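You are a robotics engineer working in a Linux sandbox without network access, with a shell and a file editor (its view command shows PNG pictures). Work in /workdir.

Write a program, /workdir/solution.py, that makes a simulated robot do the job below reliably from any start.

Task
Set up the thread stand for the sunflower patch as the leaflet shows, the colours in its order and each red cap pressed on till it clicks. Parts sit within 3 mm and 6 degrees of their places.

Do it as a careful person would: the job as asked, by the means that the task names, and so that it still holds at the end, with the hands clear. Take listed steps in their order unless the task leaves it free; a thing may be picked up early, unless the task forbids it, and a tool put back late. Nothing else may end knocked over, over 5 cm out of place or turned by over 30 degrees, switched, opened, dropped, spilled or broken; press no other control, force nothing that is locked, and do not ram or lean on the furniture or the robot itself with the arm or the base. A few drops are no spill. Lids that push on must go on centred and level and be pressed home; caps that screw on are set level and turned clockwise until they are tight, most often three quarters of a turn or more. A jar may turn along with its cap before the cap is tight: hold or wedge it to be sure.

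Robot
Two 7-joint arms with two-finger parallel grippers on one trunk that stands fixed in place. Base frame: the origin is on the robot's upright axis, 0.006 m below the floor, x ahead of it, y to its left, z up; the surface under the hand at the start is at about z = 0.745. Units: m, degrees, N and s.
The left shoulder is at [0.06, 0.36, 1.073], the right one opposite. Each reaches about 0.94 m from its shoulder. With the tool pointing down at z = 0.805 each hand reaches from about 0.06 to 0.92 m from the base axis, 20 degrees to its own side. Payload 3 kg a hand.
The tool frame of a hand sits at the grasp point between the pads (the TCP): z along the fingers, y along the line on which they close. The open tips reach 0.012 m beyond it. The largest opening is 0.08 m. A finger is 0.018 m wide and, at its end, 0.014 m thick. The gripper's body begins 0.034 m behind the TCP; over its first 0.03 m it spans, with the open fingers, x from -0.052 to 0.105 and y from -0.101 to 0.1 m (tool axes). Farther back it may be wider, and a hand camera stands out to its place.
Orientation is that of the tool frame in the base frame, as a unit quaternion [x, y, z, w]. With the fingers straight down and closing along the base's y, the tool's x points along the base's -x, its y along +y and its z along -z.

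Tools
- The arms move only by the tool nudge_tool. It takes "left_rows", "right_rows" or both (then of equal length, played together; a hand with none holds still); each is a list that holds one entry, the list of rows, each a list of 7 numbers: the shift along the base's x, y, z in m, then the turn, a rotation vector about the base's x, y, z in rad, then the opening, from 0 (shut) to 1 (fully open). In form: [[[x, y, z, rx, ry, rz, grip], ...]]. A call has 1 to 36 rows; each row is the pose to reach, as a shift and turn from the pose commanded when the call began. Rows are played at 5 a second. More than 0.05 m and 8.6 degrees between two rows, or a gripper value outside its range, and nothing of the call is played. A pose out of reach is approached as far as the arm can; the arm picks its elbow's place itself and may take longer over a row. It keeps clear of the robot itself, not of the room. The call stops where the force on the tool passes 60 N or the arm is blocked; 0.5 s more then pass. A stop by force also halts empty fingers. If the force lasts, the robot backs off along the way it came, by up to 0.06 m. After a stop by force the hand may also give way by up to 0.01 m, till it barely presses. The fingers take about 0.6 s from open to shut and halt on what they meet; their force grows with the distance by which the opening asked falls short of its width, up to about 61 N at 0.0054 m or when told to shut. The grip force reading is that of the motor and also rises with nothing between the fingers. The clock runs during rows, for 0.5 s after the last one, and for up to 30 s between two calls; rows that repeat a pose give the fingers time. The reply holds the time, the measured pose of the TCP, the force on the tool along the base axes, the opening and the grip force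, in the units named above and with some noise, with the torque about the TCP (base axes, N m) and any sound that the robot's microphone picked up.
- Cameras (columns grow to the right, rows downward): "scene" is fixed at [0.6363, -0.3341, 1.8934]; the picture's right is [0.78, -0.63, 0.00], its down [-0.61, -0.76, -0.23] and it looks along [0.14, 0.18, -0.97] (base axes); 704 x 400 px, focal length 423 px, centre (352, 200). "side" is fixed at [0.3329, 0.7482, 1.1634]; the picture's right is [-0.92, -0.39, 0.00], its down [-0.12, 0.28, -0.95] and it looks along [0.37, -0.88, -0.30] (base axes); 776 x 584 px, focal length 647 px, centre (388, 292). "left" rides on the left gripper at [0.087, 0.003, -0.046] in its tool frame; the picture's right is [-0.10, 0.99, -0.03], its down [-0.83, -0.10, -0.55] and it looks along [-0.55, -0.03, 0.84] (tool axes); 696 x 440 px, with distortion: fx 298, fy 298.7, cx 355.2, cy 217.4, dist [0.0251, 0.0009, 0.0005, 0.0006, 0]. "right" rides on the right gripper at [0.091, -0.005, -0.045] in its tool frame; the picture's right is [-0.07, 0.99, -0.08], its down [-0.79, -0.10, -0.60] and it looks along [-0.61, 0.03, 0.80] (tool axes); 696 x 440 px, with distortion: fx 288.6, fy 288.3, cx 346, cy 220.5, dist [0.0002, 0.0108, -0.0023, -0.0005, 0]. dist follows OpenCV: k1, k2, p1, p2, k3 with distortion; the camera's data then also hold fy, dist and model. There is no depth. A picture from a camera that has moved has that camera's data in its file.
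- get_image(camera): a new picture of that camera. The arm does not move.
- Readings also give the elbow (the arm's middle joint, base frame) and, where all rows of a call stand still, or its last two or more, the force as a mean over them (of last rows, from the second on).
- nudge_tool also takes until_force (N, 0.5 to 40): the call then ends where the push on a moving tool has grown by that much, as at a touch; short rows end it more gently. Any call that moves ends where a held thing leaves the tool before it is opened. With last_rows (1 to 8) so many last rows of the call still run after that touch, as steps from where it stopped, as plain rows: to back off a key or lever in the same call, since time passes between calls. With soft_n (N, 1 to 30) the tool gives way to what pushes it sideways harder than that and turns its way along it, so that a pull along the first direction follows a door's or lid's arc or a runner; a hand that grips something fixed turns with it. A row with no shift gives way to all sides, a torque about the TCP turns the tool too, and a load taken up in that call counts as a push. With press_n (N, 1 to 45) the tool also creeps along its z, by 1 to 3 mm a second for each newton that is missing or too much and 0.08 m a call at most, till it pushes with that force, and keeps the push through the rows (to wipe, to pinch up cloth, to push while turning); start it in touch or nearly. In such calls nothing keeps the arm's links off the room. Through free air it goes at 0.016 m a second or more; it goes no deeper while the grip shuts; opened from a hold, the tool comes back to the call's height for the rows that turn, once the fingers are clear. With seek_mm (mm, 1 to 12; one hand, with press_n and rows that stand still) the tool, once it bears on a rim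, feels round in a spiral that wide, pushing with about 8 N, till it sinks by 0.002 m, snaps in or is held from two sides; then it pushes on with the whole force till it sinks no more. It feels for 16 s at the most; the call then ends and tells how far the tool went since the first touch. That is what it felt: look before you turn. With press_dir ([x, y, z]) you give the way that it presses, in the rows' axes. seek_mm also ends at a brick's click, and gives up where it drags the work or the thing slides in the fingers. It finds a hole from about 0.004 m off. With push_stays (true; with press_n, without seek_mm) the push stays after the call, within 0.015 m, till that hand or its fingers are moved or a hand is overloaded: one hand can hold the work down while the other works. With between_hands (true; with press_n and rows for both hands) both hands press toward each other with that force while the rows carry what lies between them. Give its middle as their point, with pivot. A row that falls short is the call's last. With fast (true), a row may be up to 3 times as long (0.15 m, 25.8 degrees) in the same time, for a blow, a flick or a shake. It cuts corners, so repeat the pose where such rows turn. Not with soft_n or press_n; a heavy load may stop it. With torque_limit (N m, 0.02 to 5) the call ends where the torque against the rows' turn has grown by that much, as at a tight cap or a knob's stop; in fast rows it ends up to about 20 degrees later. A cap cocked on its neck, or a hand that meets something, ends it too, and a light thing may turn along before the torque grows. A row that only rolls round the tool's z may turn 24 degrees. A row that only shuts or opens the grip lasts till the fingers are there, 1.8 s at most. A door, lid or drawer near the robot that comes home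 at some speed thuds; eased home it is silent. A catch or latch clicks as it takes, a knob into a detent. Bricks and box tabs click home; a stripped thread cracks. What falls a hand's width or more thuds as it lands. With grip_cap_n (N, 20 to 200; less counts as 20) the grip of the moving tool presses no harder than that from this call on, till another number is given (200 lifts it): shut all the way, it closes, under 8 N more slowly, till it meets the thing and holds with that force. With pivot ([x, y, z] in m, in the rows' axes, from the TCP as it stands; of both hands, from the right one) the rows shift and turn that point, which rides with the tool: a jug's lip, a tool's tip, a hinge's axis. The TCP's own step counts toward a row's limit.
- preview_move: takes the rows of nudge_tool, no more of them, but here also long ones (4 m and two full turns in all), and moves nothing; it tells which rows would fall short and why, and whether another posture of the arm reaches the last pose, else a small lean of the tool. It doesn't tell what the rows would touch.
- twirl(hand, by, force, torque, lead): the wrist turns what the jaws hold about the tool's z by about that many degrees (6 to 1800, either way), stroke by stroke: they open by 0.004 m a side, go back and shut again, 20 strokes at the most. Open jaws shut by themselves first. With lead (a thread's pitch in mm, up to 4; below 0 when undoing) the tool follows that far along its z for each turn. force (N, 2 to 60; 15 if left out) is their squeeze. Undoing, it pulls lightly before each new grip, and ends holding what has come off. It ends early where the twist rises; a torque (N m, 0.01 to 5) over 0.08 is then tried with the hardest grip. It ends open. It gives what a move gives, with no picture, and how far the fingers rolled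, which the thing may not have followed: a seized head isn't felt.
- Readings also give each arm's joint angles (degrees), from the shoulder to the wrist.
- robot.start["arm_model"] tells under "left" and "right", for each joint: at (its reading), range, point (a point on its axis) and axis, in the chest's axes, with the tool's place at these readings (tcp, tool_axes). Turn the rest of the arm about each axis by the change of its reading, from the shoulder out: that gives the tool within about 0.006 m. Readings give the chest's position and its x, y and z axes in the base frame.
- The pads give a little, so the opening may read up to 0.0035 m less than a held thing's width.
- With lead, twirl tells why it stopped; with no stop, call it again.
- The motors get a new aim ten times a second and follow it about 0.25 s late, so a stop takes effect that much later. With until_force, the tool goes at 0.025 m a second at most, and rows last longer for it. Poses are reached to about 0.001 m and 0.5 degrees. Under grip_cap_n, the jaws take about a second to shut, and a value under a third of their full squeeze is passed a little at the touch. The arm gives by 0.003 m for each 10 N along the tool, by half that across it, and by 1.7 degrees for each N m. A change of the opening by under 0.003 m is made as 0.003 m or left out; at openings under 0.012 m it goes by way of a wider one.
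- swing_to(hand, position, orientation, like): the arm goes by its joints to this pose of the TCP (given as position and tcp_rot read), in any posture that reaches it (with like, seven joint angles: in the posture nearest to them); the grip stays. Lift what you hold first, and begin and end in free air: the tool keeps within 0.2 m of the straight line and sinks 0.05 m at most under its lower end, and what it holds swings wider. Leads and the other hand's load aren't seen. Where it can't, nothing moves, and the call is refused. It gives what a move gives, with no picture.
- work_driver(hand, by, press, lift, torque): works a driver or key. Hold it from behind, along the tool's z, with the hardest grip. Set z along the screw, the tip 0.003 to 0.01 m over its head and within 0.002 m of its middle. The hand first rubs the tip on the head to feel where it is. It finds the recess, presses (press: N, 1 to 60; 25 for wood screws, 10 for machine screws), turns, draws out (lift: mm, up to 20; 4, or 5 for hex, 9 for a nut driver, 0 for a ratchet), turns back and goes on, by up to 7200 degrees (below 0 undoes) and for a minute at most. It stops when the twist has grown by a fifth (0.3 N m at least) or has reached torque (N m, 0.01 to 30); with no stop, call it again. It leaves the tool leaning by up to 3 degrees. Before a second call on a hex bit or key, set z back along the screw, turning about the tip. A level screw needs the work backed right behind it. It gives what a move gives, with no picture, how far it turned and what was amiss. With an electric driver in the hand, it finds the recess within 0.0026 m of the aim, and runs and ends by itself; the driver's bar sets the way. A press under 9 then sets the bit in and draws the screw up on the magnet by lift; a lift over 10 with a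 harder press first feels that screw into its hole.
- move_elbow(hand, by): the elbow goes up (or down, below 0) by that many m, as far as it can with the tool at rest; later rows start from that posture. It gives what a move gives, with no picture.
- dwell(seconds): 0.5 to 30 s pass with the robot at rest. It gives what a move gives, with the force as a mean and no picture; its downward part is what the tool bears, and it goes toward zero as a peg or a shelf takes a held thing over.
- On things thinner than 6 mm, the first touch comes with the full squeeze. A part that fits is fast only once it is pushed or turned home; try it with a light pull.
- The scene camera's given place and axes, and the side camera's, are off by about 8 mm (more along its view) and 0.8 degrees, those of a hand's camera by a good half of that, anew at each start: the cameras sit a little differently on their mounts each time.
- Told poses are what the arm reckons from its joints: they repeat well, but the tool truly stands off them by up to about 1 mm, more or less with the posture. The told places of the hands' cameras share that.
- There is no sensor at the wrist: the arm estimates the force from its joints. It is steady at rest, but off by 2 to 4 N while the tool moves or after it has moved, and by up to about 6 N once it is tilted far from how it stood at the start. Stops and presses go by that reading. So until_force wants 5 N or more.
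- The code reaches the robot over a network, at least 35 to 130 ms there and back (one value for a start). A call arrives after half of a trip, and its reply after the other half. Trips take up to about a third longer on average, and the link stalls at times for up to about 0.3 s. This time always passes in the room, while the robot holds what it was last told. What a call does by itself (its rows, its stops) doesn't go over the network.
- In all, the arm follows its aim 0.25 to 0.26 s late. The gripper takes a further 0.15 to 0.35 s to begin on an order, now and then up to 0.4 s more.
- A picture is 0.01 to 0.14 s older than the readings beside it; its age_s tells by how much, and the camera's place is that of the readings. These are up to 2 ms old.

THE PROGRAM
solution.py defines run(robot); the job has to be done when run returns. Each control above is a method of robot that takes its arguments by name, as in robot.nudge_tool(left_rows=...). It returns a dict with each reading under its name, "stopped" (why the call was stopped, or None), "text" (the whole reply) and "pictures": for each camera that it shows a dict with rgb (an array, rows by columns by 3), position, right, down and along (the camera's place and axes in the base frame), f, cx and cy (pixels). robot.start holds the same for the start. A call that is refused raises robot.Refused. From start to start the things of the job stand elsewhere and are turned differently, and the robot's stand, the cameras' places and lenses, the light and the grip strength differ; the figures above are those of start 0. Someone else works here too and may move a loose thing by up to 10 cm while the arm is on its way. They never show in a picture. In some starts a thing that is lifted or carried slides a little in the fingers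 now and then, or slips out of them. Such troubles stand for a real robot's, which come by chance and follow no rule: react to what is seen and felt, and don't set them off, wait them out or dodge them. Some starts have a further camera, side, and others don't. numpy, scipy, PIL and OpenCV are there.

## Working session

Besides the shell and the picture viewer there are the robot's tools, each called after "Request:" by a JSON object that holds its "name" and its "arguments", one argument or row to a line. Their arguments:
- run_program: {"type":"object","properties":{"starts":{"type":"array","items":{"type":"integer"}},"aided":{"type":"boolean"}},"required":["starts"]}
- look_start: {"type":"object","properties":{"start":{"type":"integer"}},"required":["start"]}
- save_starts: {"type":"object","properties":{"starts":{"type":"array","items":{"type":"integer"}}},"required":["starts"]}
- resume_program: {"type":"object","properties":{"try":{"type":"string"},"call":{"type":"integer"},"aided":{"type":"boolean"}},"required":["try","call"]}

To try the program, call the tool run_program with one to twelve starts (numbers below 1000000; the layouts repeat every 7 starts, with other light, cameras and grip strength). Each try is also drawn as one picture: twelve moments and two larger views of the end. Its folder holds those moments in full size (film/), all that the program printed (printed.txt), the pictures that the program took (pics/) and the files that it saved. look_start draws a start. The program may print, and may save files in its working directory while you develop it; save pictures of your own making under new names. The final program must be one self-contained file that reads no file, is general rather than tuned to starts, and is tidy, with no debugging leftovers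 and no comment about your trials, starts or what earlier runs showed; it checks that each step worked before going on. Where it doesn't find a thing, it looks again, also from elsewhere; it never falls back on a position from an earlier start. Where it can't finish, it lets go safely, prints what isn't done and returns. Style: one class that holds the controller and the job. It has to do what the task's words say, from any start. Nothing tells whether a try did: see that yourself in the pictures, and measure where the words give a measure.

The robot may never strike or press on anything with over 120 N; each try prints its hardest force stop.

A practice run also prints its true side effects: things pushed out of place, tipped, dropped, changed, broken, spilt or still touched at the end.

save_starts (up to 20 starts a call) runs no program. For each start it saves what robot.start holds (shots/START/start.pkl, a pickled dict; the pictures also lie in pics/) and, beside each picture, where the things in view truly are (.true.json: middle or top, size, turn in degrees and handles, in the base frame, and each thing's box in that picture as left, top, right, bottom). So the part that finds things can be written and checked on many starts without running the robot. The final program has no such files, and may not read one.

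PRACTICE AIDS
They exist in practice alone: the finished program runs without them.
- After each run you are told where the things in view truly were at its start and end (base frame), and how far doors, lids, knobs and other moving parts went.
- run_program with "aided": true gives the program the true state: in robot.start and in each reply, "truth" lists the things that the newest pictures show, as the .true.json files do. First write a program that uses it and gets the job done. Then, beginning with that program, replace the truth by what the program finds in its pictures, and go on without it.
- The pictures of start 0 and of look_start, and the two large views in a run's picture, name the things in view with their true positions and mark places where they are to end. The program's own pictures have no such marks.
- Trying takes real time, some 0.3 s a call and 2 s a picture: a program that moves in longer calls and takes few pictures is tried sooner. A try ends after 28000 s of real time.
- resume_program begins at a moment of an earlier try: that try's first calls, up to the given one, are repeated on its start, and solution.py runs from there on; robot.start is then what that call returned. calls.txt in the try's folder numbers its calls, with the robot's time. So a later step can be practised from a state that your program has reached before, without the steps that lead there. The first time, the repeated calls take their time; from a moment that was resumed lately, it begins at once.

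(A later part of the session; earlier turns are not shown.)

View /workdir/v/a.png

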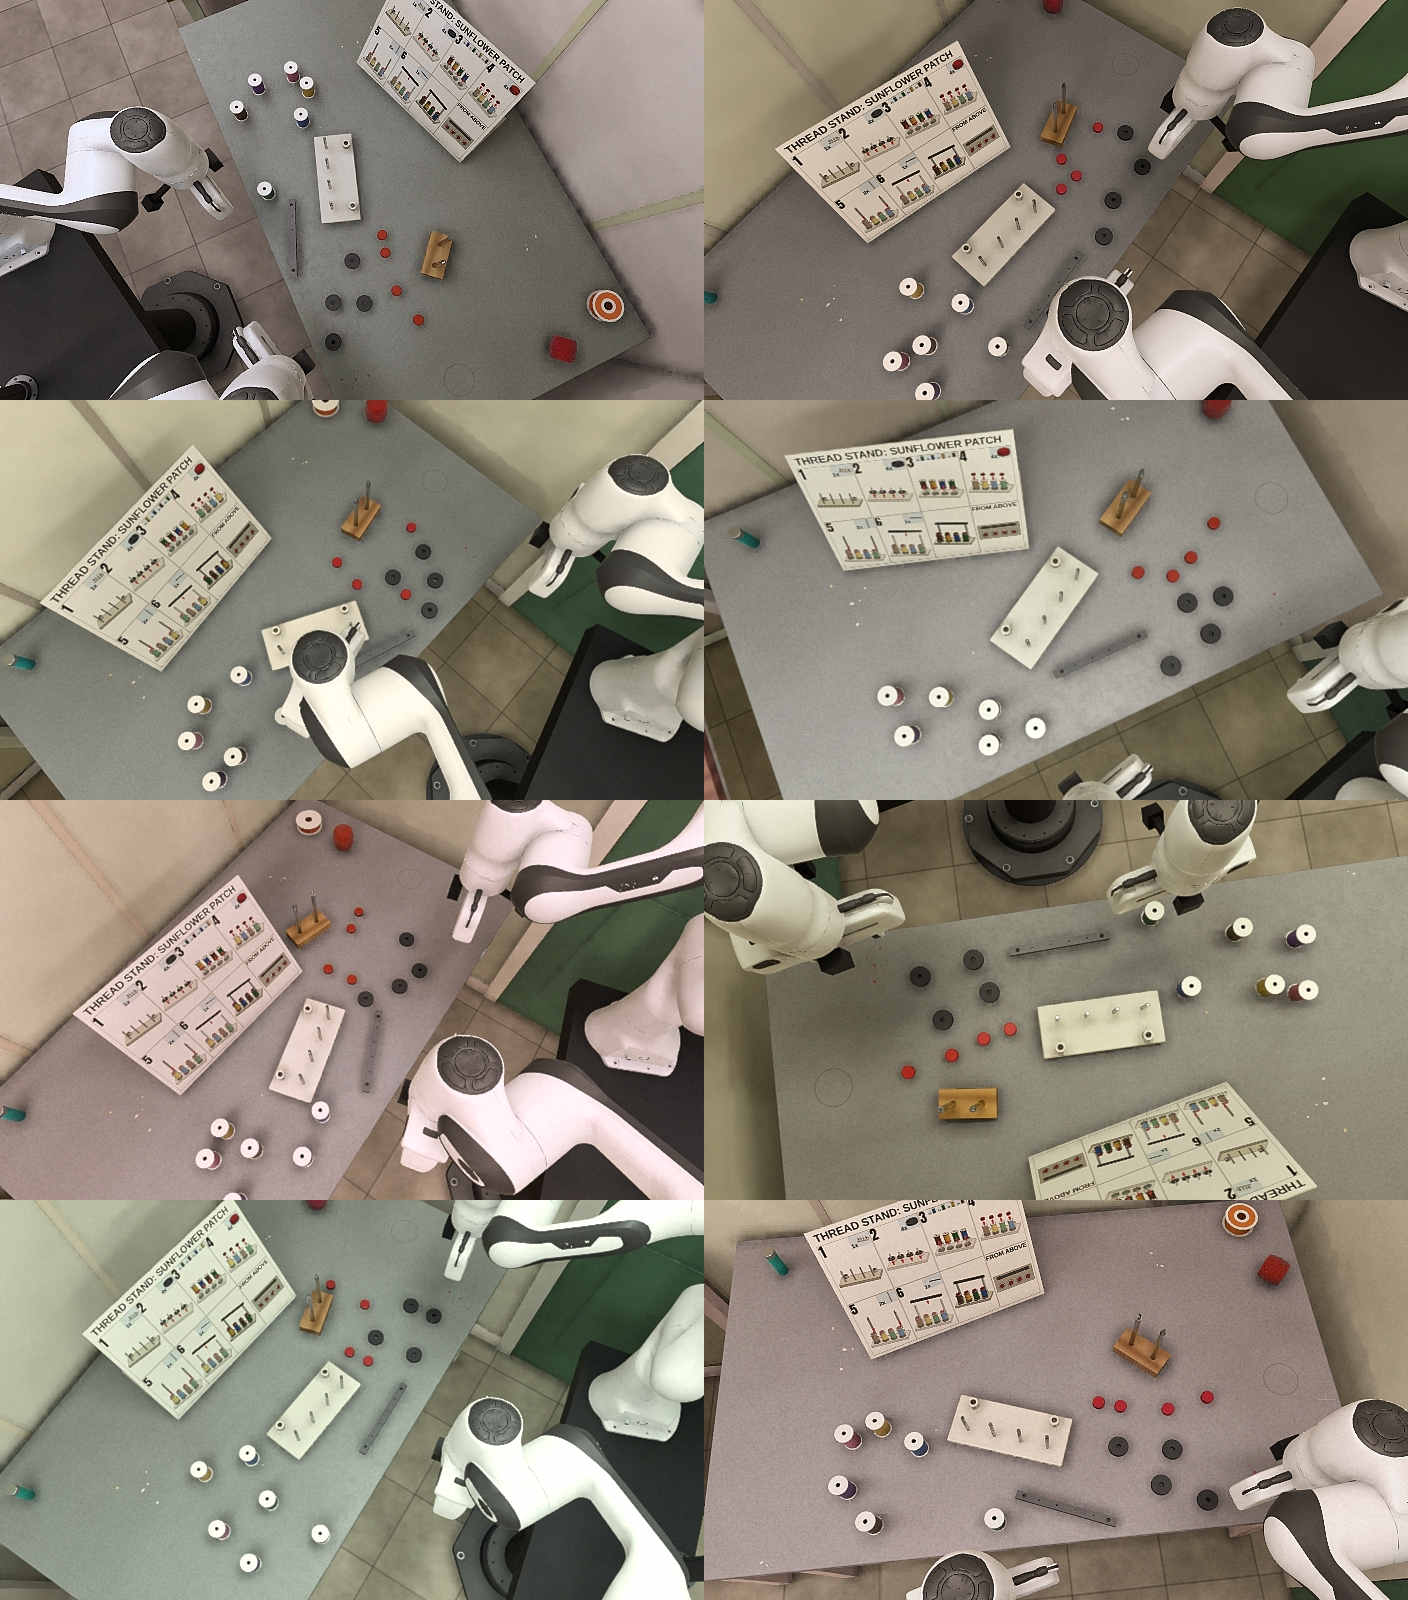

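```bash
cd /workdir; python3 -c "
import pickle,json,cv2,numpy as np
ims=[pickle.load(open(f'shots/{s}/start.pkl','rb'))['pictures']['side']['rgb'] for s in range(1,7)]
cv2.imwrite('v/a.png',np.vstack([np.hstack(ims[i:i+2]) for i in (0,2,4)])[:,:,::-1])
from scipy.spatial.transform import Rotation as R
for s in range(20):
    d=pickle.load(open(f'shots/{s}/start.pkl','rb'))
    for h in ('left','right'):
        p=d['pictures'][h]; Rm=R.from_quat(d[h+'_tcp_rot']).as_matrix()
        print(s,h,np.round(Rm.T@(p['position']-d[h+'_position']),3),np.round(Rm.T@p['along'],2),np.round(Rm.T@p['right'],2),p['f'],p['cx'],p['cy'],p.get('dist'),p.get('model'))
"
```

```text
0 left [ 0.086  0.003 -0.046] [-0.55 -0.03  0.84] [-0.1   0.99 -0.03] 298.0 355.2 217.4 [0.0251 0.0009 0.0005 0.0006 0.    ] radial
0 right [ 0.091 -0.006 -0.045] [-0.61  0.03  0.8 ] [-0.07  0.99 -0.09] 288.6 346.0 220.5 [ 0.0002  0.0108 -0.0023 -0.0005  0.    ] radial
1 left [ 0.081 -0.001 -0.045] [-0.6   0.07  0.8 ] [ 0.08  1.   -0.02] 339.9 339.6 220.2 [-0.0389 -0.0009  0.001   0.0006  0.    ] radial
1 right [ 0.085 -0.001 -0.046] [-0.53 -0.02  0.85] [-0.    1.    0.02] 273.8 349.1 217.9 [ 0.0222 -0.009   0.0013 -0.001   0.    ] radial
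2 left [ 0.087  0.003 -0.046] [-0.6   0.05  0.79] [ 0.    1.   -0.07] 357.0 335.2 231.1 [-0.0294 -0.005   0.0011 -0.0002  0.    ] radial
2 right [ 0.09   0.002 -0.049] [-0.61  0.03  0.79] [0.06 1.   0.01] 321.3 349.1 218.2 [ 0.0094  0.     -0.0018  0.0009  0.    ] radial
3 left [ 0.084 -0.006 -0.048] [-0.6   0.01  0.8 ] [-0.    1.   -0.01] 315.6 352.7 219.7 [ 0.0121  0.0008 -0.0002  0.0002  0.    ] radial
3 right [ 0.088 -0.001 -0.046] [-0.58 -0.02  0.82] [0.01 1.   0.03] 310.1 355.7 220.7 [ 0.0132  0.0127 -0.0007  0.0006  0.    ] radial
4 left [ 0.085  0.001 -0.045] [-0.63 -0.04  0.78] [0.05 1.   0.09] 275.4 344.4 224.4 [ 0.0305 -0.0024 -0.0004  0.0014  0.    ] radial
4 right [ 0.088  0.003 -0.049] [-0.53 -0.02  0.85] [-0.09  1.   -0.03] 286.3 351.7 219.4 [-0.0121  0.0034  0.0012  0.0004  0.    ] radial
5 left [ 0.086 -0.004 -0.047] [-0.5  -0.06  0.86] [-0.07  1.    0.03] 294.9 345.5 218.8 [-0.005  -0.0036 -0.0018 -0.0002  0.    ] radial
5 right [ 0.086  0.    -0.048] [-0.54 -0.01  0.84] [0.05 1.   0.05] 314.9 343.0 221.3 [-0.0378  0.0278  0.0014 -0.0002  0.    ] radial
6 left [ 0.093  0.004 -0.05 ] [-0.6   0.06  0.8 ] [-0.05  0.99 -0.11] 335.9 360.1 228.5 [ 0.0125  0.0049 -0.0017  0.0017  0.    ] radial
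6 right [ 0.09   0.005 -0.046] [-0.53  0.    0.85] [-0.02  1.   -0.02] 293.3 343.4 223.7 [ 0.0149  0.006  -0.0008 -0.0004  0.    ] radial
7 left [ 0.088  0.001 -0.049] [-0.57  0.05  0.82] [0.11 0.99 0.02] 288.4 327.3 215.4 [-0.0237  0.0137 -0.0003 -0.0009  0.    ] radial
7 right [ 0.093 -0.003 -0.05 ] [-0.63 -0.02  0.78] [0.01 1.   0.04] 313.1 352.3 217.9 [-0.0297  0.0093  0.0008 -0.0011  0.    ] radial
8 left [ 0.088  0.004 -0.048] [-0.49 -0.    0.87] [-0.06  1.   -0.03] 332.9 368.9 217.9 [-0.0184  0.0035  0.0011  0.0002  0.    ] radial
8 right [ 0.087 -0.002 -0.045] [-0.62  0.05  0.78] [ 0.    1.   -0.07] 270.9 354.4 212.2 [0.0288 0.0058 0.     0.0004 0.    ] radial
9 left [ 0.088  0.006 -0.048] [-0.58  0.01  0.82] [-0.    1.   -0.01] 291.2 329.7 233.2 [-0.0286  0.014  -0.0005  0.0016  0.    ] radial
9 right [ 0.087  0.001 -0.044] [-0.61  0.02  0.79] [ 0.01  1.   -0.02] 315.3 330.3 213.2 [ 0.0159 -0.0021 -0.0004 -0.0006  0.    ] radial
10 left [ 0.089 -0.007 -0.046] [-0.52 -0.01  0.85] [0.01 1.   0.01] 260.4 349.4 220.7 [ 0.0083 -0.0008  0.001   0.0003  0.    ] radial
10 right [ 0.085  0.002 -0.047] [-0.55  0.07  0.83] [ 0.03  1.   -0.06] 299.4 340.8 212.4 [-0.0383  0.028   0.0004 -0.0007  0.    ] radial
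11 left [ 0.081  0.003 -0.045] [-0.6  -0.01  0.8 ] [-0.02  1.    0.  ] 293.6 340.8 220.5 [-0.0169  0.0183 -0.0009 -0.0004  0.    ] radial
11 right [ 0.092  0.005 -0.047] [-0.63 -0.04  0.78] [0.04 1.   0.09] 333.6 358.2 221.3 [ 0.0168 -0.0041  0.0002 -0.0003  0.    ] radial
12 left [ 0.085 -0.004 -0.046] [-0.52  0.07  0.85] [ 0.03  1.   -0.06] 315.4 334.7 223.8 [-0.0121  0.0119 -0.0018  0.0004  0.    ] radial
12 right [ 0.085  0.006 -0.047] [-0.62  0.03  0.78] [-0.01  1.   -0.04] 333.2 354.7 213.4 [ 0.0122  0.0035 -0.0016 -0.0012  0.    ] radial
13 left [ 0.083 -0.007 -0.044] [-0.51 -0.05  0.86] [-0.1   0.99 -0.  ] 299.5 368.9 219.8 [ 0.0175  0.0039 -0.0016  0.0002  0.    ] radial
13 right [ 0.09   0.002 -0.045] [-0.55  0.02  0.84] [0.06 1.   0.01] 341.9 363.6 225.2 [-0.0345  0.029  -0.0006  0.0003  0.    ] radial
14 left [ 0.087 -0.006 -0.05 ] [-0.54 -0.03  0.84] [0.05 1.   0.07] 266.7 337.8 218.6 [ 0.0217 -0.0033 -0.0001 -0.0001  0.    ] radial
14 right [ 0.089  0.003 -0.044] [-0.53  0.07  0.84] [-0.02  1.   -0.09] 318.9 349.1 214.7 [ 0.0226 -0.0116  0.0001 -0.0005  0.    ] radial
15 left [ 0.086 -0.002 -0.05 ] [-0.51 -0.06  0.86] [0.06 0.99 0.1 ] 296.5 346.6 213.7 [-0.0444  0.0033  0.0021 -0.0004  0.    ] radial
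15 right [ 0.091  0.    -0.046] [-0.63  0.    0.78] [-0.06  1.   -0.05] 272.7 362.1 217.5 [-0.0154  0.0049 -0.0004 -0.0004  0.    ] radial
16 left [ 0.089 -0.007 -0.047] [-0.52 -0.06  0.85] [-0.08  1.    0.02] 283.3 336.8 228.8 [ 0.0201  0.0074 -0.0002  0.0015  0.    ] radial
16 right [ 0.088  0.004 -0.046] [-0.59 -0.04  0.8 ] [-0.06  1.    0.01] 322.4 335.2 222.9 [ 0.022  -0.0117 -0.0015  0.0008  0.    ] radial
17 left [ 0.089  0.001 -0.046] [-0.56 -0.02  0.83] [-0.04  1.   -0.  ] 319.2 347.3 208.8 [-0.0328  0.029  -0.0019  0.0014  0.    ] radial
17 right [ 0.088 -0.002 -0.049] [-0.6  -0.05  0.8 ] [-0.06  1.    0.02] 347.4 368.9 217.3 [-0.0317  0.0222  0.0009 -0.0002  0.    ] radial
18 left [ 0.089  0.004 -0.049] [-0.52 -0.07  0.85] [0.   1.   0.08] 296.5 339.8 211.6 [ 0.0008 -0.0132 -0.0025  0.0015  0.    ] radial
18 right [ 0.094 -0.    -0.048] [-0.53  0.04  0.84] [ 0.04  1.   -0.02] 308.5 348.5 218.5 [-0.027   0.0008 -0.0012 -0.0008  0.    ] radial
19 left [ 0.086 -0.    -0.045] [-0.6   0.02  0.8 ] [-0.    1.   -0.03] 305.7 368.9 207.6 [-0.0443  0.0101 -0.0002  0.0019  0.    ] radial
19 right [ 0.091  0.001 -0.044] [-0.49 -0.07  0.87] [-0.01  1.    0.07] 324.1 327.1 229.0 [ 0.012  -0.0017  0.0007 -0.001   0.    ] radial
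```

View /workdir/v/a.png

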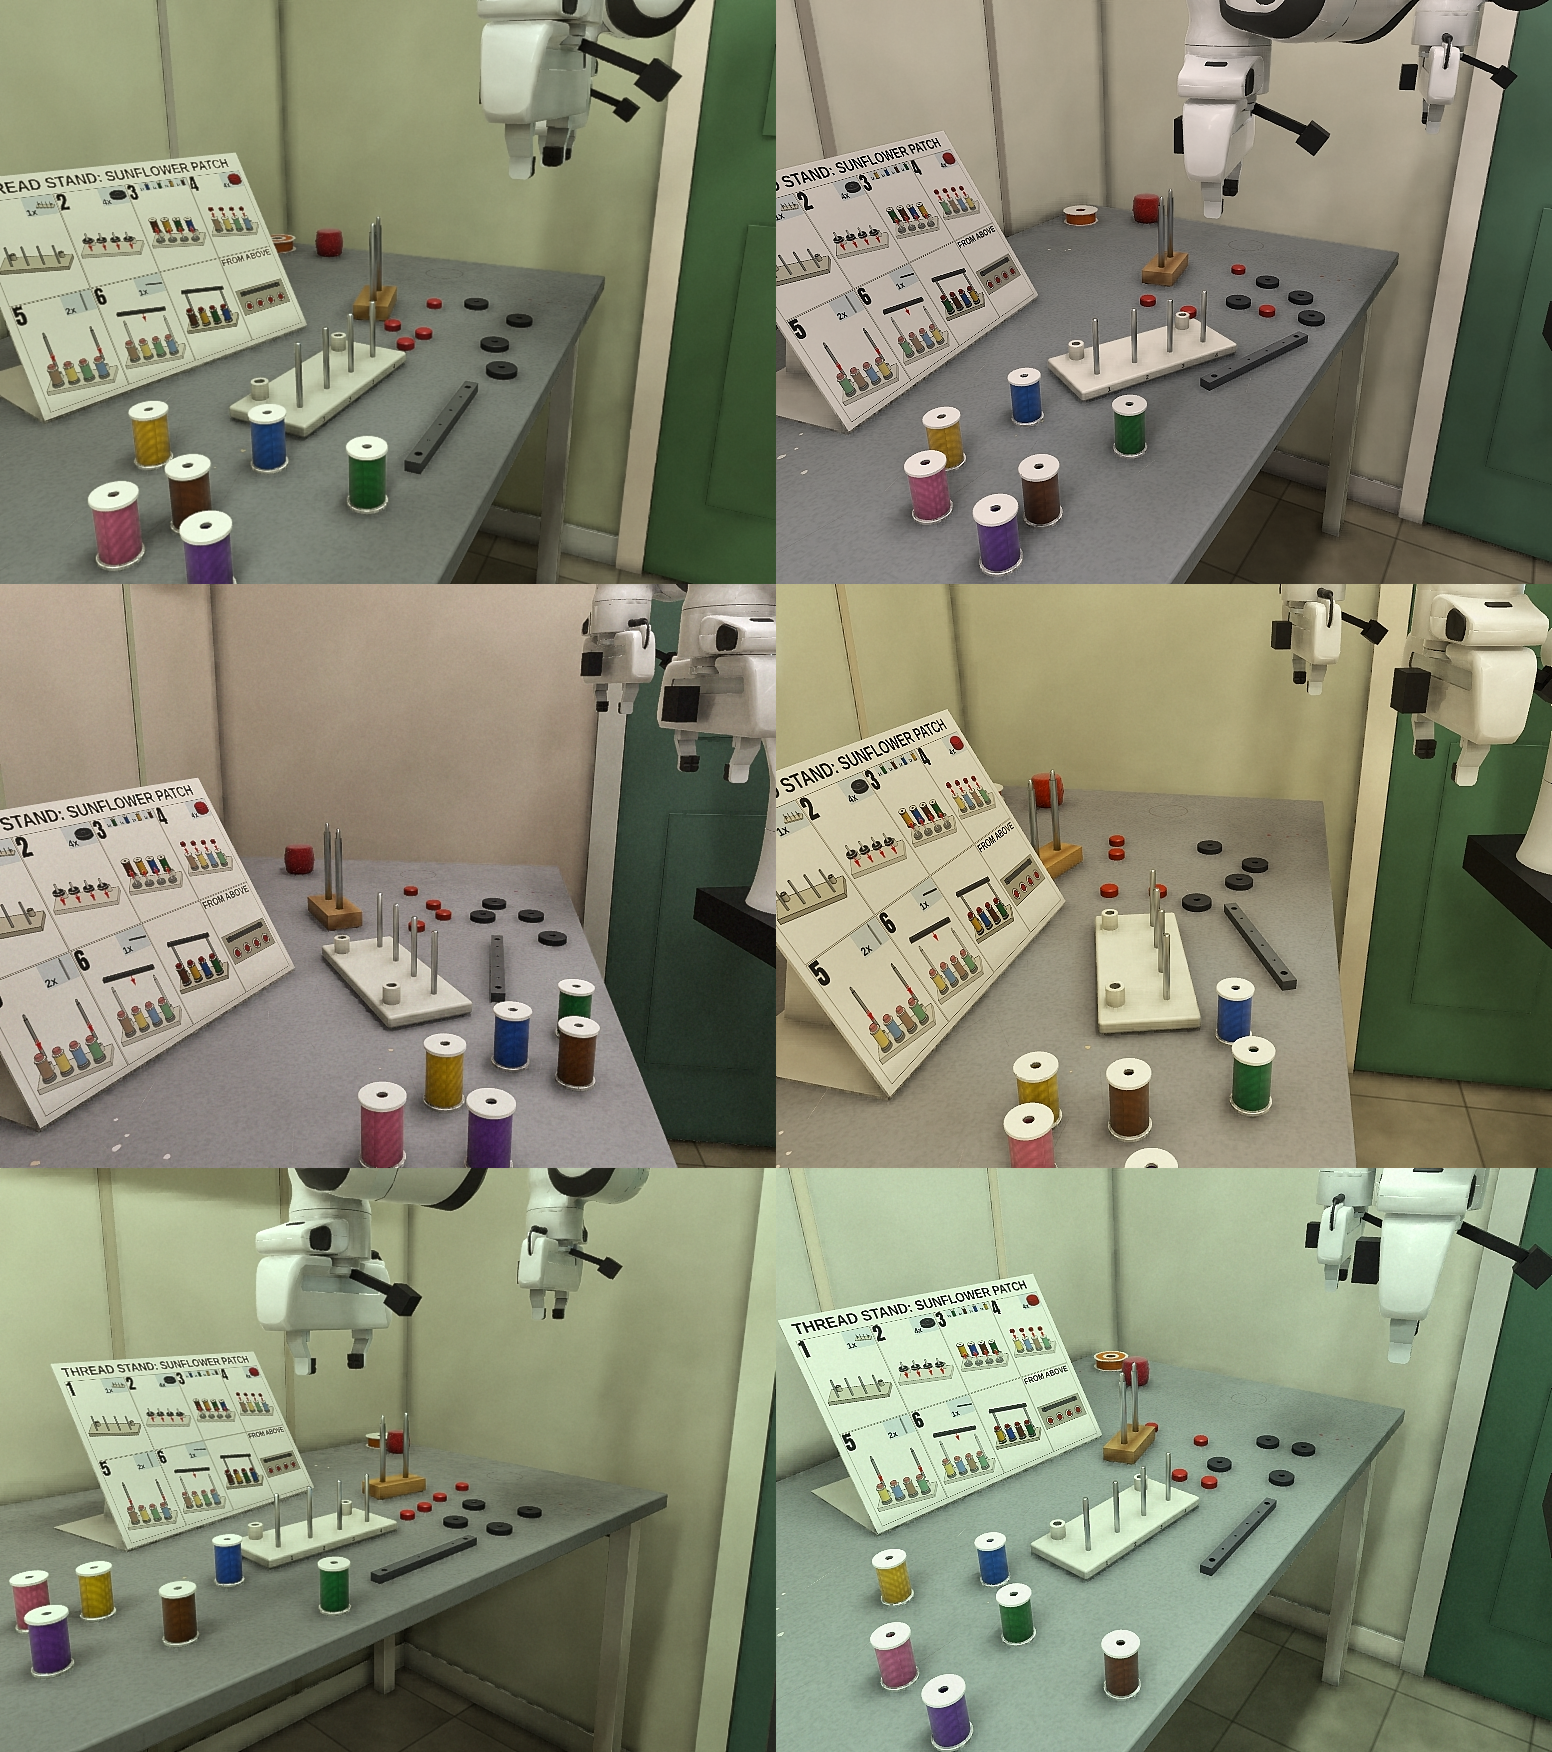

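```bash
cd /workdir; mkdir -p dev; cat > dev/base0.py <<'EOF'
import numpy as np, cv2, pickle
from scipy.spatial.transform import Rotation as Rot
DOWN = Rot.from_quat([0,1,0,0])
def ori(yaw=0, pitch=0, roll=0):
    # pitch>0 swings the fingers forward
    return Rot.from_euler('z',yaw,degrees=True)*Rot.from_euler('y',-pitch,degrees=True)*Rot.from_euler('x',roll,degrees=True)*DOWN
class B:
    def __init__(s, robot):
        s.r=robot; s.last=dict(robot.start); s.grip={h:min(1,robot.start[h+'_gripper_width']/0.0799) for h in('left','right')}; s.n=0
    def pose(s,h): return np.array(s.last[h+'_position']),Rot.from_quat(s.last[h+'_tcp_rot'])
    def call(s,h,rows,**k):
        rep=s.r.nudge_tool(**{h+'_rows':[[list(map(float,r)) for r in rows]]},**k); s.last.update(rep); return rep
    def go(s,h,p=None,R=None,g=None,step=0.045,**k):
        p0,R0=s.pose(h)
        if g is not None: s.grip[h]=g
        d=np.zeros(3) if p is None else np.array(p)-p0
        rv=np.zeros(3) if R is None else (R*R0.inv()).as_rotvec()
        n=int(max(1,np.ceil(np.linalg.norm(d)/step),np.ceil(np.degrees(np.linalg.norm(rv))/8)))
        rep=s.call(h,[[*(d*i/n),*(rv*i/n),s.grip[h]] for i in range(1,n+1)],**k)
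        p1,R1=s.pose(h)
        print('go',h,np.round(p1,4),'err',None if p is None else np.round((p1-p)*1000,1),None if R is None else np.round(np.degrees((R1*R.inv()).as_rotvec()),2),rep['stopped'],s.last[h+'_contact_force'],s.last[h+'_gripper_width'],s.last[h+'_joint angles'])
        return rep
    def pic(s,h,tag):
        rep=s.r.get_image(camera=h); s.last.update(rep)
        pickle.dump(rep,open(f'p{s.n:03d}_{tag}.pkl','wb')); s.n+=1
        return rep
EOF
cat dev/base0.py > solution.py; cat >> solution.py <<'EOF'
def run(robot):
    b=B(robot)
    T=robot.start['truth']
    print(type(T), T if not isinstance(T,list) else T[:2])
    def look(h,tgt,dist,yaw,pitch,tag):
        R=ori(yaw,pitch)
        cam=np.array([0.087,0,-0.046]); al=np.array([-0.45,0,0.893])
        p=np.array(tgt)-R.apply(cam+al*dist)
        rep=b.go(h,p,R); b.pic(h,tag); return rep
    rep=look('left',[1.1,-0.15,0.85],0.33,-10,35,'leaf'); print(rep['text'], list(rep), list(rep['pictures']))
    look('left',[0.8,-0.06,0.78],0.22,-33,0,'base')
    look('left',[0.8,-0.06,0.78],0.22,-33,25,'base')
    look('left',[0.627,0.025,0.8],0.12,0,0,'reel')
    look('left',[0.606,-0.115,0.75],0.16,-35,0,'bar')
    b.go('left',[0.45,0.3,1.0],ori())
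    look('right',[0.78,-0.28,0.75],0.12,0,0,'cap')
    look('right',[0.647,-0.368,0.75],0.12,0,0,'seat')
    b.go('right',[0.7,-0.4,0.96],ori())
    b.go('right',[0.85,-0.408,0.93],ori()); b.pic('right','mast')
    b.go('right',[0.76,-0.4,0.93],ori());
    b.go('right',[0.78,-0.4,0.86],ori(0,25)); rep=b.pic('right','mast'); print(rep['text'])
    print(robot.preview_move(right_rows=[[[0.3,0,0,0,0,0,1]]]))
EOF
```

```text
(no output)
```

Request:
{"name": "run_program", "arguments": {
  "starts": [0],
  "aided": true
}}

```text
start 0: the program ran to its end; ended at 24 s after 22 calls; force stops 0; side effects: none; picture: runs/002_start0/film.png
truly, at the start (base frame, m): thread stand base middle [0.8, -0.06, 0.794], turned -123.0 degrees; reel seat middle [0.691, -0.264, 0.751], turned -146.0 degrees; brown embroidery reel middle [0.704, 0.26, 0.775], turned -133.0 degrees; reel seat middle [0.525, -0.393, 0.751], turned -112.0 degrees; yellow embroidery reel middle [0.897, 0.197, 0.775], turned -112.0 degrees; reel seat middle [0.585, -0.316, 0.751], turned -66.0 degrees; green embroidery reel middle [0.627, 0.025, 0.775], turned -105.0 degrees; reel seat middle [0.647, -0.368, 0.751], turned -87.0 degrees; blue embroidery reel middle [0.828, 0.132, 0.775], turned -98.0 degrees; guide mast middle [0.897, -0.375, 0.828], turned 45.0 degrees; guide mast middle [0.85, -0.408, 0.828], turned -57.0 degrees; thread guide bar middle [0.606, -0.115, 0.752], turned -125.0 degrees; reel cap middle [0.797, -0.26, 0.752], turned -107.0 degrees; reel cap middle [0.773, -0.302, 0.752], turned -133.0 degrees; reel cap middle [0.733, -0.396, 0.752], turned -104.0 degrees; reel cap middle [0.729, -0.488, 0.752], turned -87.0 degrees
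truly, at the end (base frame, m): thread stand base middle [0.8, -0.06, 0.794], turned -123.0 degrees; reel seat middle [0.691, -0.264, 0.751], turned -146.0 degrees; brown embroidery reel middle [0.704, 0.26, 0.775], turned -133.0 degrees; reel seat middle [0.525, -0.393, 0.751], turned -112.0 degrees; yellow embroidery reel middle [0.897, 0.197, 0.775], turned -112.0 degrees; reel seat middle [0.585, -0.316, 0.751], turned -66.0 degrees; green embroidery reel middle [0.627, 0.025, 0.775], turned -105.0 degrees; reel seat middle [0.647, -0.368, 0.751], turned -87.0 degrees; blue embroidery reel middle [0.828, 0.132, 0.775], turned -98.0 degrees; guide mast middle [0.897, -0.375, 0.828], turned 45.0 degrees; guide mast middle [0.85, -0.408, 0.828], turned -57.0 degrees; thread guide bar middle [0.606, -0.115, 0.752], turned -125.0 degrees; reel cap middle [0.797, -0.26, 0.752], turned -107.0 degrees; reel cap middle [0.773, -0.302, 0.752], turned -133.0 degrees; reel cap middle [0.733, -0.396, 0.752], turned -104.0 degrees; reel cap middle [0.729, -0.488, 0.752], turned -87.0 degrees
': 'row 1 (row 1: the arm is stretched; short by 0.137 m and 0.0 degrees; no clear posture reaches the last pose from here)', 'truth': [{'name': 'thread stand base', 'centre': [0.8, -0.06, 0.794], 'size': [0.249, 0.107, 0.096], 'yaw': -123.0, 'tilt': 0, 'foot_top_z': [0.746, 0.842]}, {'name': 'reel seat', 'centre': [0.691, -0.264, 0.751], 'size': [0.042, 0.042, 0.011], 'yaw': -146.0, 'tilt': 0, 'foot_top_z': [0.746, 0.756]}, {'name': 'brown embroidery reel', 'centre': [0.704, 0.26, 0.775], 'size': [0.038, 0.036, 0.059], 'yaw': -133.0, 'tilt': 0, 'foot_top_z': [0.745, 0.805]}, {'name': 'reel seat', 'centre': [0.525, -0.393, 0.751], 'size': [0.042, 0.042, 0.011], 'yaw': -112.0, 'tilt': 0, 'foot_top_z':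 [0.746, 0.756]}, {'name': 'yellow embroidery reel', 'centre': [0.897, 0.197, 0.775], 'size': [0.038, 0.036, 0.059], 'yaw': -112.0, 'tilt': 0, 'foot_top_z': [0.745, 0.805]}, {'name': 'reel seat', 'centre': [0.585, -0.316, 0.751], 'size': [0.042, 0.042, 0.011], 'yaw': -66.0, 'tilt': 0, 'foot_top_z': [0.746, 0.756]}, {'name': 'green embroidery reel', 'centre': [0.627, 0.025, 0.775], 'size': [0.038, 0.036, 0.059], 'yaw': -105.0, 'tilt': 0, 'foot_top_z': [0.745, 0.805]}, {'name': 'reel seat', 'centre': [0.647, -0.368, 0.751], 'size': [0.042, 0.042, 0.011], 'yaw': -87.0, 'tilt': 0, 'foot_top_z': [0.746, 0.756]}, {'name': 'blue embroidery reel', 'centre': [0.828, 0.132, 0.775], 'size': [0.038, 0.036, 0.059], 'yaw': -98.0, 'tilt': 0, 'foot_top_z': [0.745, 0.805]}, {'name': 'guide mast', 'centre': [0.897, -0.375, 0.828], 'size': [0.011, 0.011, 0.149], 'yaw': 45.0, 'tilt': 0, 'foot_top_z': [0.753, 0.902]}, {'name': 'guide mast', 'centre': [0.85, -0.408, 0.828], 'size': [0.011, 0.011, 0.149], 'yaw': -57.0, 'tilt': 0, 'foot_top_z': [0.753, 0.902]}, {'name': 'thread guide bar', 'centre': [0.606, -0.115, 0.752], 'size': [0.21, 0.017, 0.012], 'yaw': -125.0, 'tilt': 0, 'foot_top_z': [0.746, 0.758]}, {'name': 'reel cap', 'centre': [0.797, -0.26, 0.752], 'size': [0.027, 0.027, 0.012], 'yaw': -107.0, 'tilt': 0, 'foot_top_z': [0.745, 0.758]}, {'name': 'reel cap', 'centre': [0.773, -0.302, 0.752], 'size': [0.027, 0.027, 0.012], 'yaw': -133.0, 'tilt': 0, 'foot_top_z': [0.745, 0.758]}, {'name': 'reel cap', 'centre': [0.733, -0.396, 0.752], 'size': [0.027, 0.027, 0.012], 'yaw': -104.0, 'tilt': 0, 'foot_top_z': [0.745, 0.758]}, {'name': 'reel cap', 'centre': [0.729, -0.488, 0.752], 'size': [0.027, 0.027, 0.012], 'yaw': -87.0, 'tilt': 0, 'foot_top_z': [0.745, 0.758]}], 'pictures': {}}
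```

```bash
cd /workdir; ls -R runs/002_start0 | head -80; cut -c1-600 runs/002_start0/printed.txt | head -70; cut -c1-200 runs/002_start0/calls.txt | head
```

```text
runs/002_start0:
calls.txt
film
film.png
p000_leaf.pkl
p001_base.pkl
p002_base.pkl
p003_reel.pkl
p004_bar.pkl
p005_cap.pkl
p006_seat.pkl
p007_mast.pkl
p008_mast.pkl
pics
printed.txt
solution.py

runs/002_start0/film:
00_0s.png
01_0s.png
02_5s.png
03_5s.png
04_12s.png
05_12s.png
06_18s.png
07_18s.png
08_23s.png
09_23s.png
10_24s.png
11_24s.png

runs/002_start0/pics:
000_left.json
000_left.png
000_right.json
000_right.png
000_scene.json
000_scene.png
000_side.json
000_side.png
002_left.json
002_left.png
004_left.json
004_left.png
007_left.json
007_left.png
009_left.json
009_left.png
011_left.json
011_left.png
015_right.json
015_right.png
017_right.json
017_right.png
021_right.json
021_right.png
025_right.json
025_right.png
<class 'list'> [{'name': 'thread stand base', 'centre': [0.8, -0.06, 0.794], 'size': [0.249, 0.107, 0.096], 'yaw': -123.0, 'tilt': 0, 'foot_top_z': [0.746, 0.842]}, {'name': 'reel seat', 'centre': [0.691, -0.264, 0.751], 'size': [0.042, 0.042, 0.011], 'yaw': -146.0, 'tilt': 0, 'foot_top_z': [0.746, 0.756]}]
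go left [ 0.82   -0.0793  1.0238] err [-89.9  37.2   5.4] [0.91 8.51 2.21] None [0.6, 1.3, -0.5] 0.0799 [31.3, 66.3, 2.0, 28.5, -13.6, 61.2, 28.1]
time_s: 2.3
left_position: [0.82, -0.0793, 1.0238]
left_tcp_rot: [0.065, 0.971, -0.019, 0.228]
left_contact_force: [0.6, 1.3, -0.5]
left_wrist_torque: [-0.11, -0.02, -0.19]
left_gripper_width: 0.0799
left_grasp_force: 0.0
left_joint angles: [31.3, 66.3, 2.0, 28.5, -13.6, 61.2, 28.1]
left_elbow: [0.334, 0.19, 1.124]
left hand out of reach, approached as far as the arm can: row 7 (row 7: the arm is stretched; short by 0.009 m and 1.0 degrees)
right_position: [0.4721, -0.3639, 1.1219]
right_tcp_rot: [-0.001, 1.0, 0.0, 0.0]
right_contact_force: [2.3, 1.3, 1.4]
right_wrist_torque: [0.02, 0.11, 0.1]
right_gripper_width: 0.0799
right_grasp_force: 0.0
right_joint angles: [0.4, -25.8, -0.8, 137.4, -0.4, 68.5, -0.3]
right_elbow: [-0.0029, -0.3621, 1.393]
left joints allow a turn about the tool's z of: [240.0, -90.0]
chest position: [0.0003, 0.0, 1.0731]
chest axes: [[1.0, 0.0, -0.0002], [0.0, 1.0, 0.0], [0.0002, 0.0, 1.0]] ['stopped', 'text', 'time_s', 'left_position', 'left_tcp_rot', 'left_contact_force', 'left_wrist_torque', 'left_gripper_width', 'left_grasp_force', 'left_joint angles', 'left_elbow', 'left hand out of reach, approached as far as the arm can', 'right_position', 'right_tcp_rot', 'right_contact_force', 'right_wrist_torque', 'right_gripper_width', 'right_grasp_force', 'right_joint angles', 'right_elbow', "left joints allow a turn about the tool's z of", 'chest position', 'chest axes', 'truth', 'pictures'] []
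go left [ 0.8155 -0.0761  1.0155] err [ 25.6 -22.6  85. ] [ -8.81 -22.36  22.46] None [0.7, -0.9, -1.1] 0.0799 [31.3, 67.2, 1.1, 27.3, -10.6, 63.5, 24.2]
go left [ 0.7372 -0.0201  0.9112] err [-0.4 -0.7 -0.1] [-0.25 -0.22  0.01] None [0.8, 0.3, -0.3] 0.0799 [22.5, 41.2, 7.6, 91.3, -6.2, 22.6, -0.8]
go left [0.6602 0.0258 0.8614] err [0.2 0.8 0.2] [0.11 0.   0.11] None [2.1, -0.6, -0.6] 0.0799 [29.4, 38.5, -0.3, 94.3, 0.1, 47.3, 29.3]
go left [ 0.619  -0.1229  0.8463] err [ 0.7  0.7 -0.6] [ 0.18  0.18 -0.17] None [-1.0, -0.3, 0.2] 0.0799 [35.4, 49.8, 7.5, 76.8, -7.2, 54.1, 9.3]
go left [0.4503 0.2985 1.0005] err [ 0.3 -1.5  0.5] [-0.11  0.11  0.11] None [-1.5, 0.6, -1.4] 0.0799 [13.6, -21.1, -4.8, 152.1, -2.1, 49.0, 10.7]
go right [ 0.8128 -0.2805  0.8121] err [-0.2 -0.5  0.9] [0.   0.23 0.11] None [-0.4, -1.0, 1.6] 0.0799 [5.0, 57.0, 1.5, 68.7, -1.4, 54.5, 6.6]
go right [ 0.68   -0.3679  0.8102] err [ 0.   0.1 -1. ] [ 0.11 -0.23  0.11] None [1.8, -1.3, 0.5] 0.0799 [-1.7, 34.3, 1.0, 111.3, -0.8, 34.2, -0.4]
go right [ 0.7001 -0.4004  0.9609] err [ 0.1 -0.4  0.9] [ 0.   -0.11 -0.34] None [1.2, 0.4, 0.3] 0.0799 [-4.0, 22.4, 0.5, 104.7, -0.1, 52.7, -3.2]
go right [ 0.8496 -0.4072  0.9301] err [-0.4  0.8  0.1] [0.11 0.23 0.11] None [2.1, -0.7, 2.2] 0.0799 [-3.7, 58.5, 0.4, 48.2, -0.3, 73.5, -3.5]
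go right [ 0.7605 -0.4003  0.9279] err [ 0.5 -0.3 -2.1] [0.   0.11 0.11] None [0.7, 0.6, 0.1] 0.0799 [-3.7, 35.3, 0.5, 88.9, -0.3, 55.9, -3.3]
go right [ 0.7801 -0.3992  0.8614] err [0.1 0.8 1.4] [-0.4  -0.29 -0.32] None [1.6, -1.1, 2.0] 0.0799 [-4.4, 38.0, 1.3, 105.7, 0.8, 11.1, -3.9]
taken
{'stopped': None, 'text': 'right hand would fall short: row 1 (row 1: the arm is stretched; short by 0.137 m and 0.0 degrees; no clear posture reaches the last pose from here)', 'right hand would fall short': 'row 1 (row 1: the arm is stretched; short by 0.137 m and 0.0 degrees; no clear posture reaches the last pose from here)', 'truth': [{'name': 'thread stand base', 'centre': [0.8, -0.06, 0.794], 'size': [0.249, 0.107, 0.096], 'yaw': -123.0, 'tilt': 0, 'foot_top_z': [0.746, 0.842]}, {'name': 'reel seat', 'centre': [0.691, -0.264, 0.751], 'size': [0.042, 0.042, 0.011], 'yaw': -146.0, 'tilt':
1 2.3 s nudge_tool
2 2.4 s get_image
3 3.2 s nudge_tool
4 3.3 s get_image
5 5.1 s nudge_tool
6 5.2 s get_image
7 7.0 s nudge_tool
8 7.1 s get_image
9 8.8 s nudge_tool
10 8.9 s get_image
```

```bash
cd /workdir; cat > dev/mont.py <<'EOF'
import sys,cv2,numpy as np
def mont(ims,cols=2,out='/workdir/v/a.jpg',scale=1):
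    ims=[cv2.resize(i,None,fx=scale,fy=scale,interpolation=cv2.INTER_CUBIC if scale>1 else cv2.INTER_AREA) if scale!=1 else i for i in ims]
    H=max(i.shape[0] for i in ims);W=max(i.shape[1] for i in ims)
    rows=(len(ims)+cols-1)//cols
    M=np.zeros((rows*H,cols*W,3),np.uint8)
    for k,i in enumerate(ims):
        if i.ndim==2: i=np.dstack([i]*3)
        M[k//cols*H:k//cols*H+i.shape[0],k%cols*W:k%cols*W+i.shape[1]]=i
    cv2.imwrite(out,M,[cv2.IMWRITE_JPEG_QUALITY,90])
if __name__=='__main__':
    mont([cv2.imread(f) for f in sys.argv[3:]],int(sys.argv[1]),scale=float(sys.argv[2]))
EOF
python3 dev/mont.py 2 1 runs/002_start0/pics/{002,004,007,009}_left.png
```

```text
(no output)
```

View /workdir/v/a.jpg

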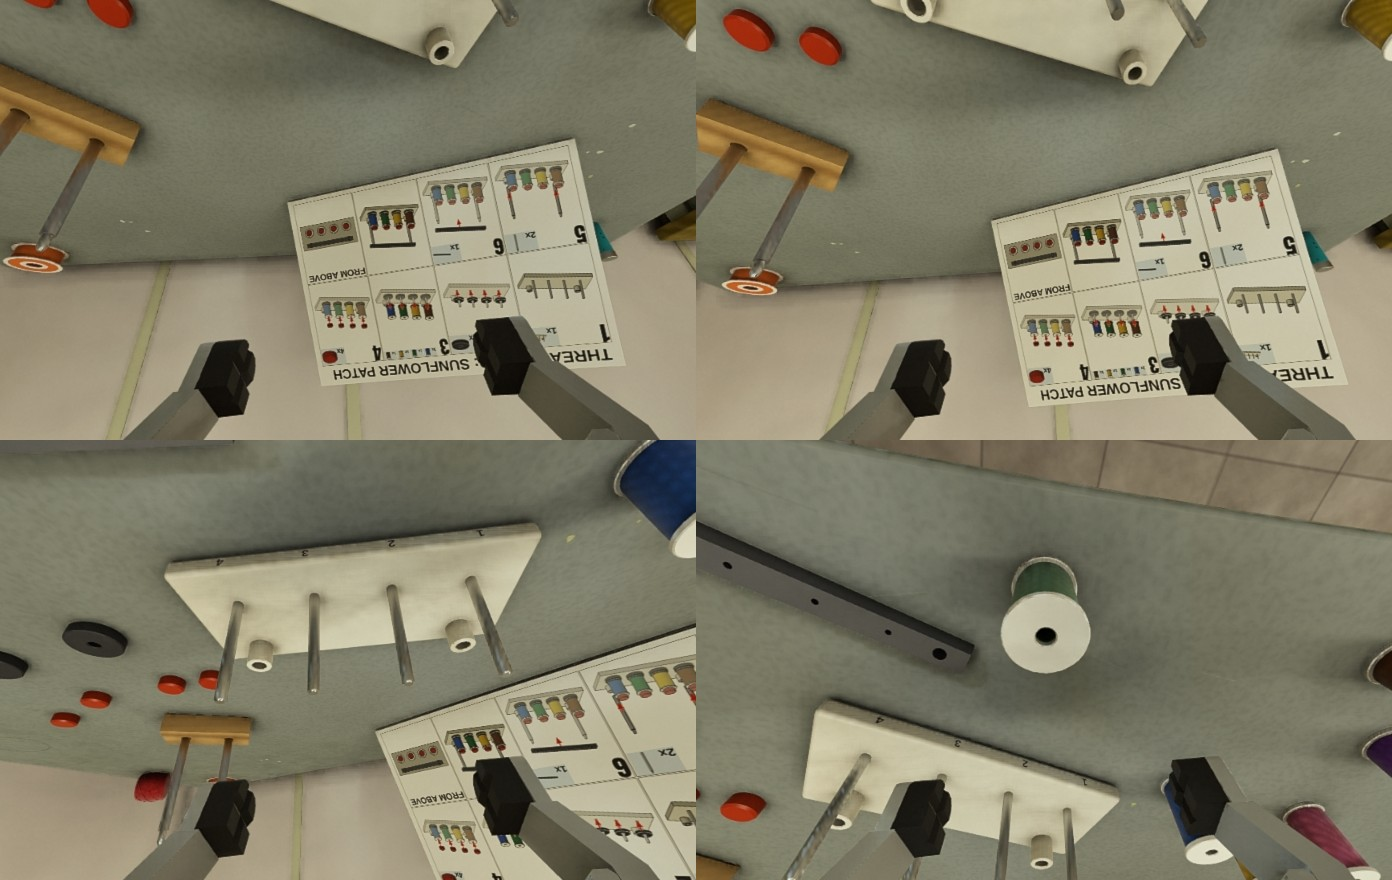

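```bash
cd /workdir; python3 dev/mont.py 2 1 runs/002_start0/pics/011_left.png runs/002_start0/pics/{015,017,021,025}_right.png; python3 -c "
import cv2,numpy as np
im=cv2.imread('runs/002_start0/pics/004_left.png')
src=np.float32([[1349-696,384],[1029-696,407],[991-696,220],[1277-696,149]])
H=cv2.getPerspectiveTransform(src,np.float32([[0,0],[1200,0],[1200,800],[0,800]]))
cv2.imwrite('v/b.jpg',cv2.warpPerspective(im,H,(1200,800),flags=cv2.INTER_CUBIC))
"
```

```text
(no output)
```

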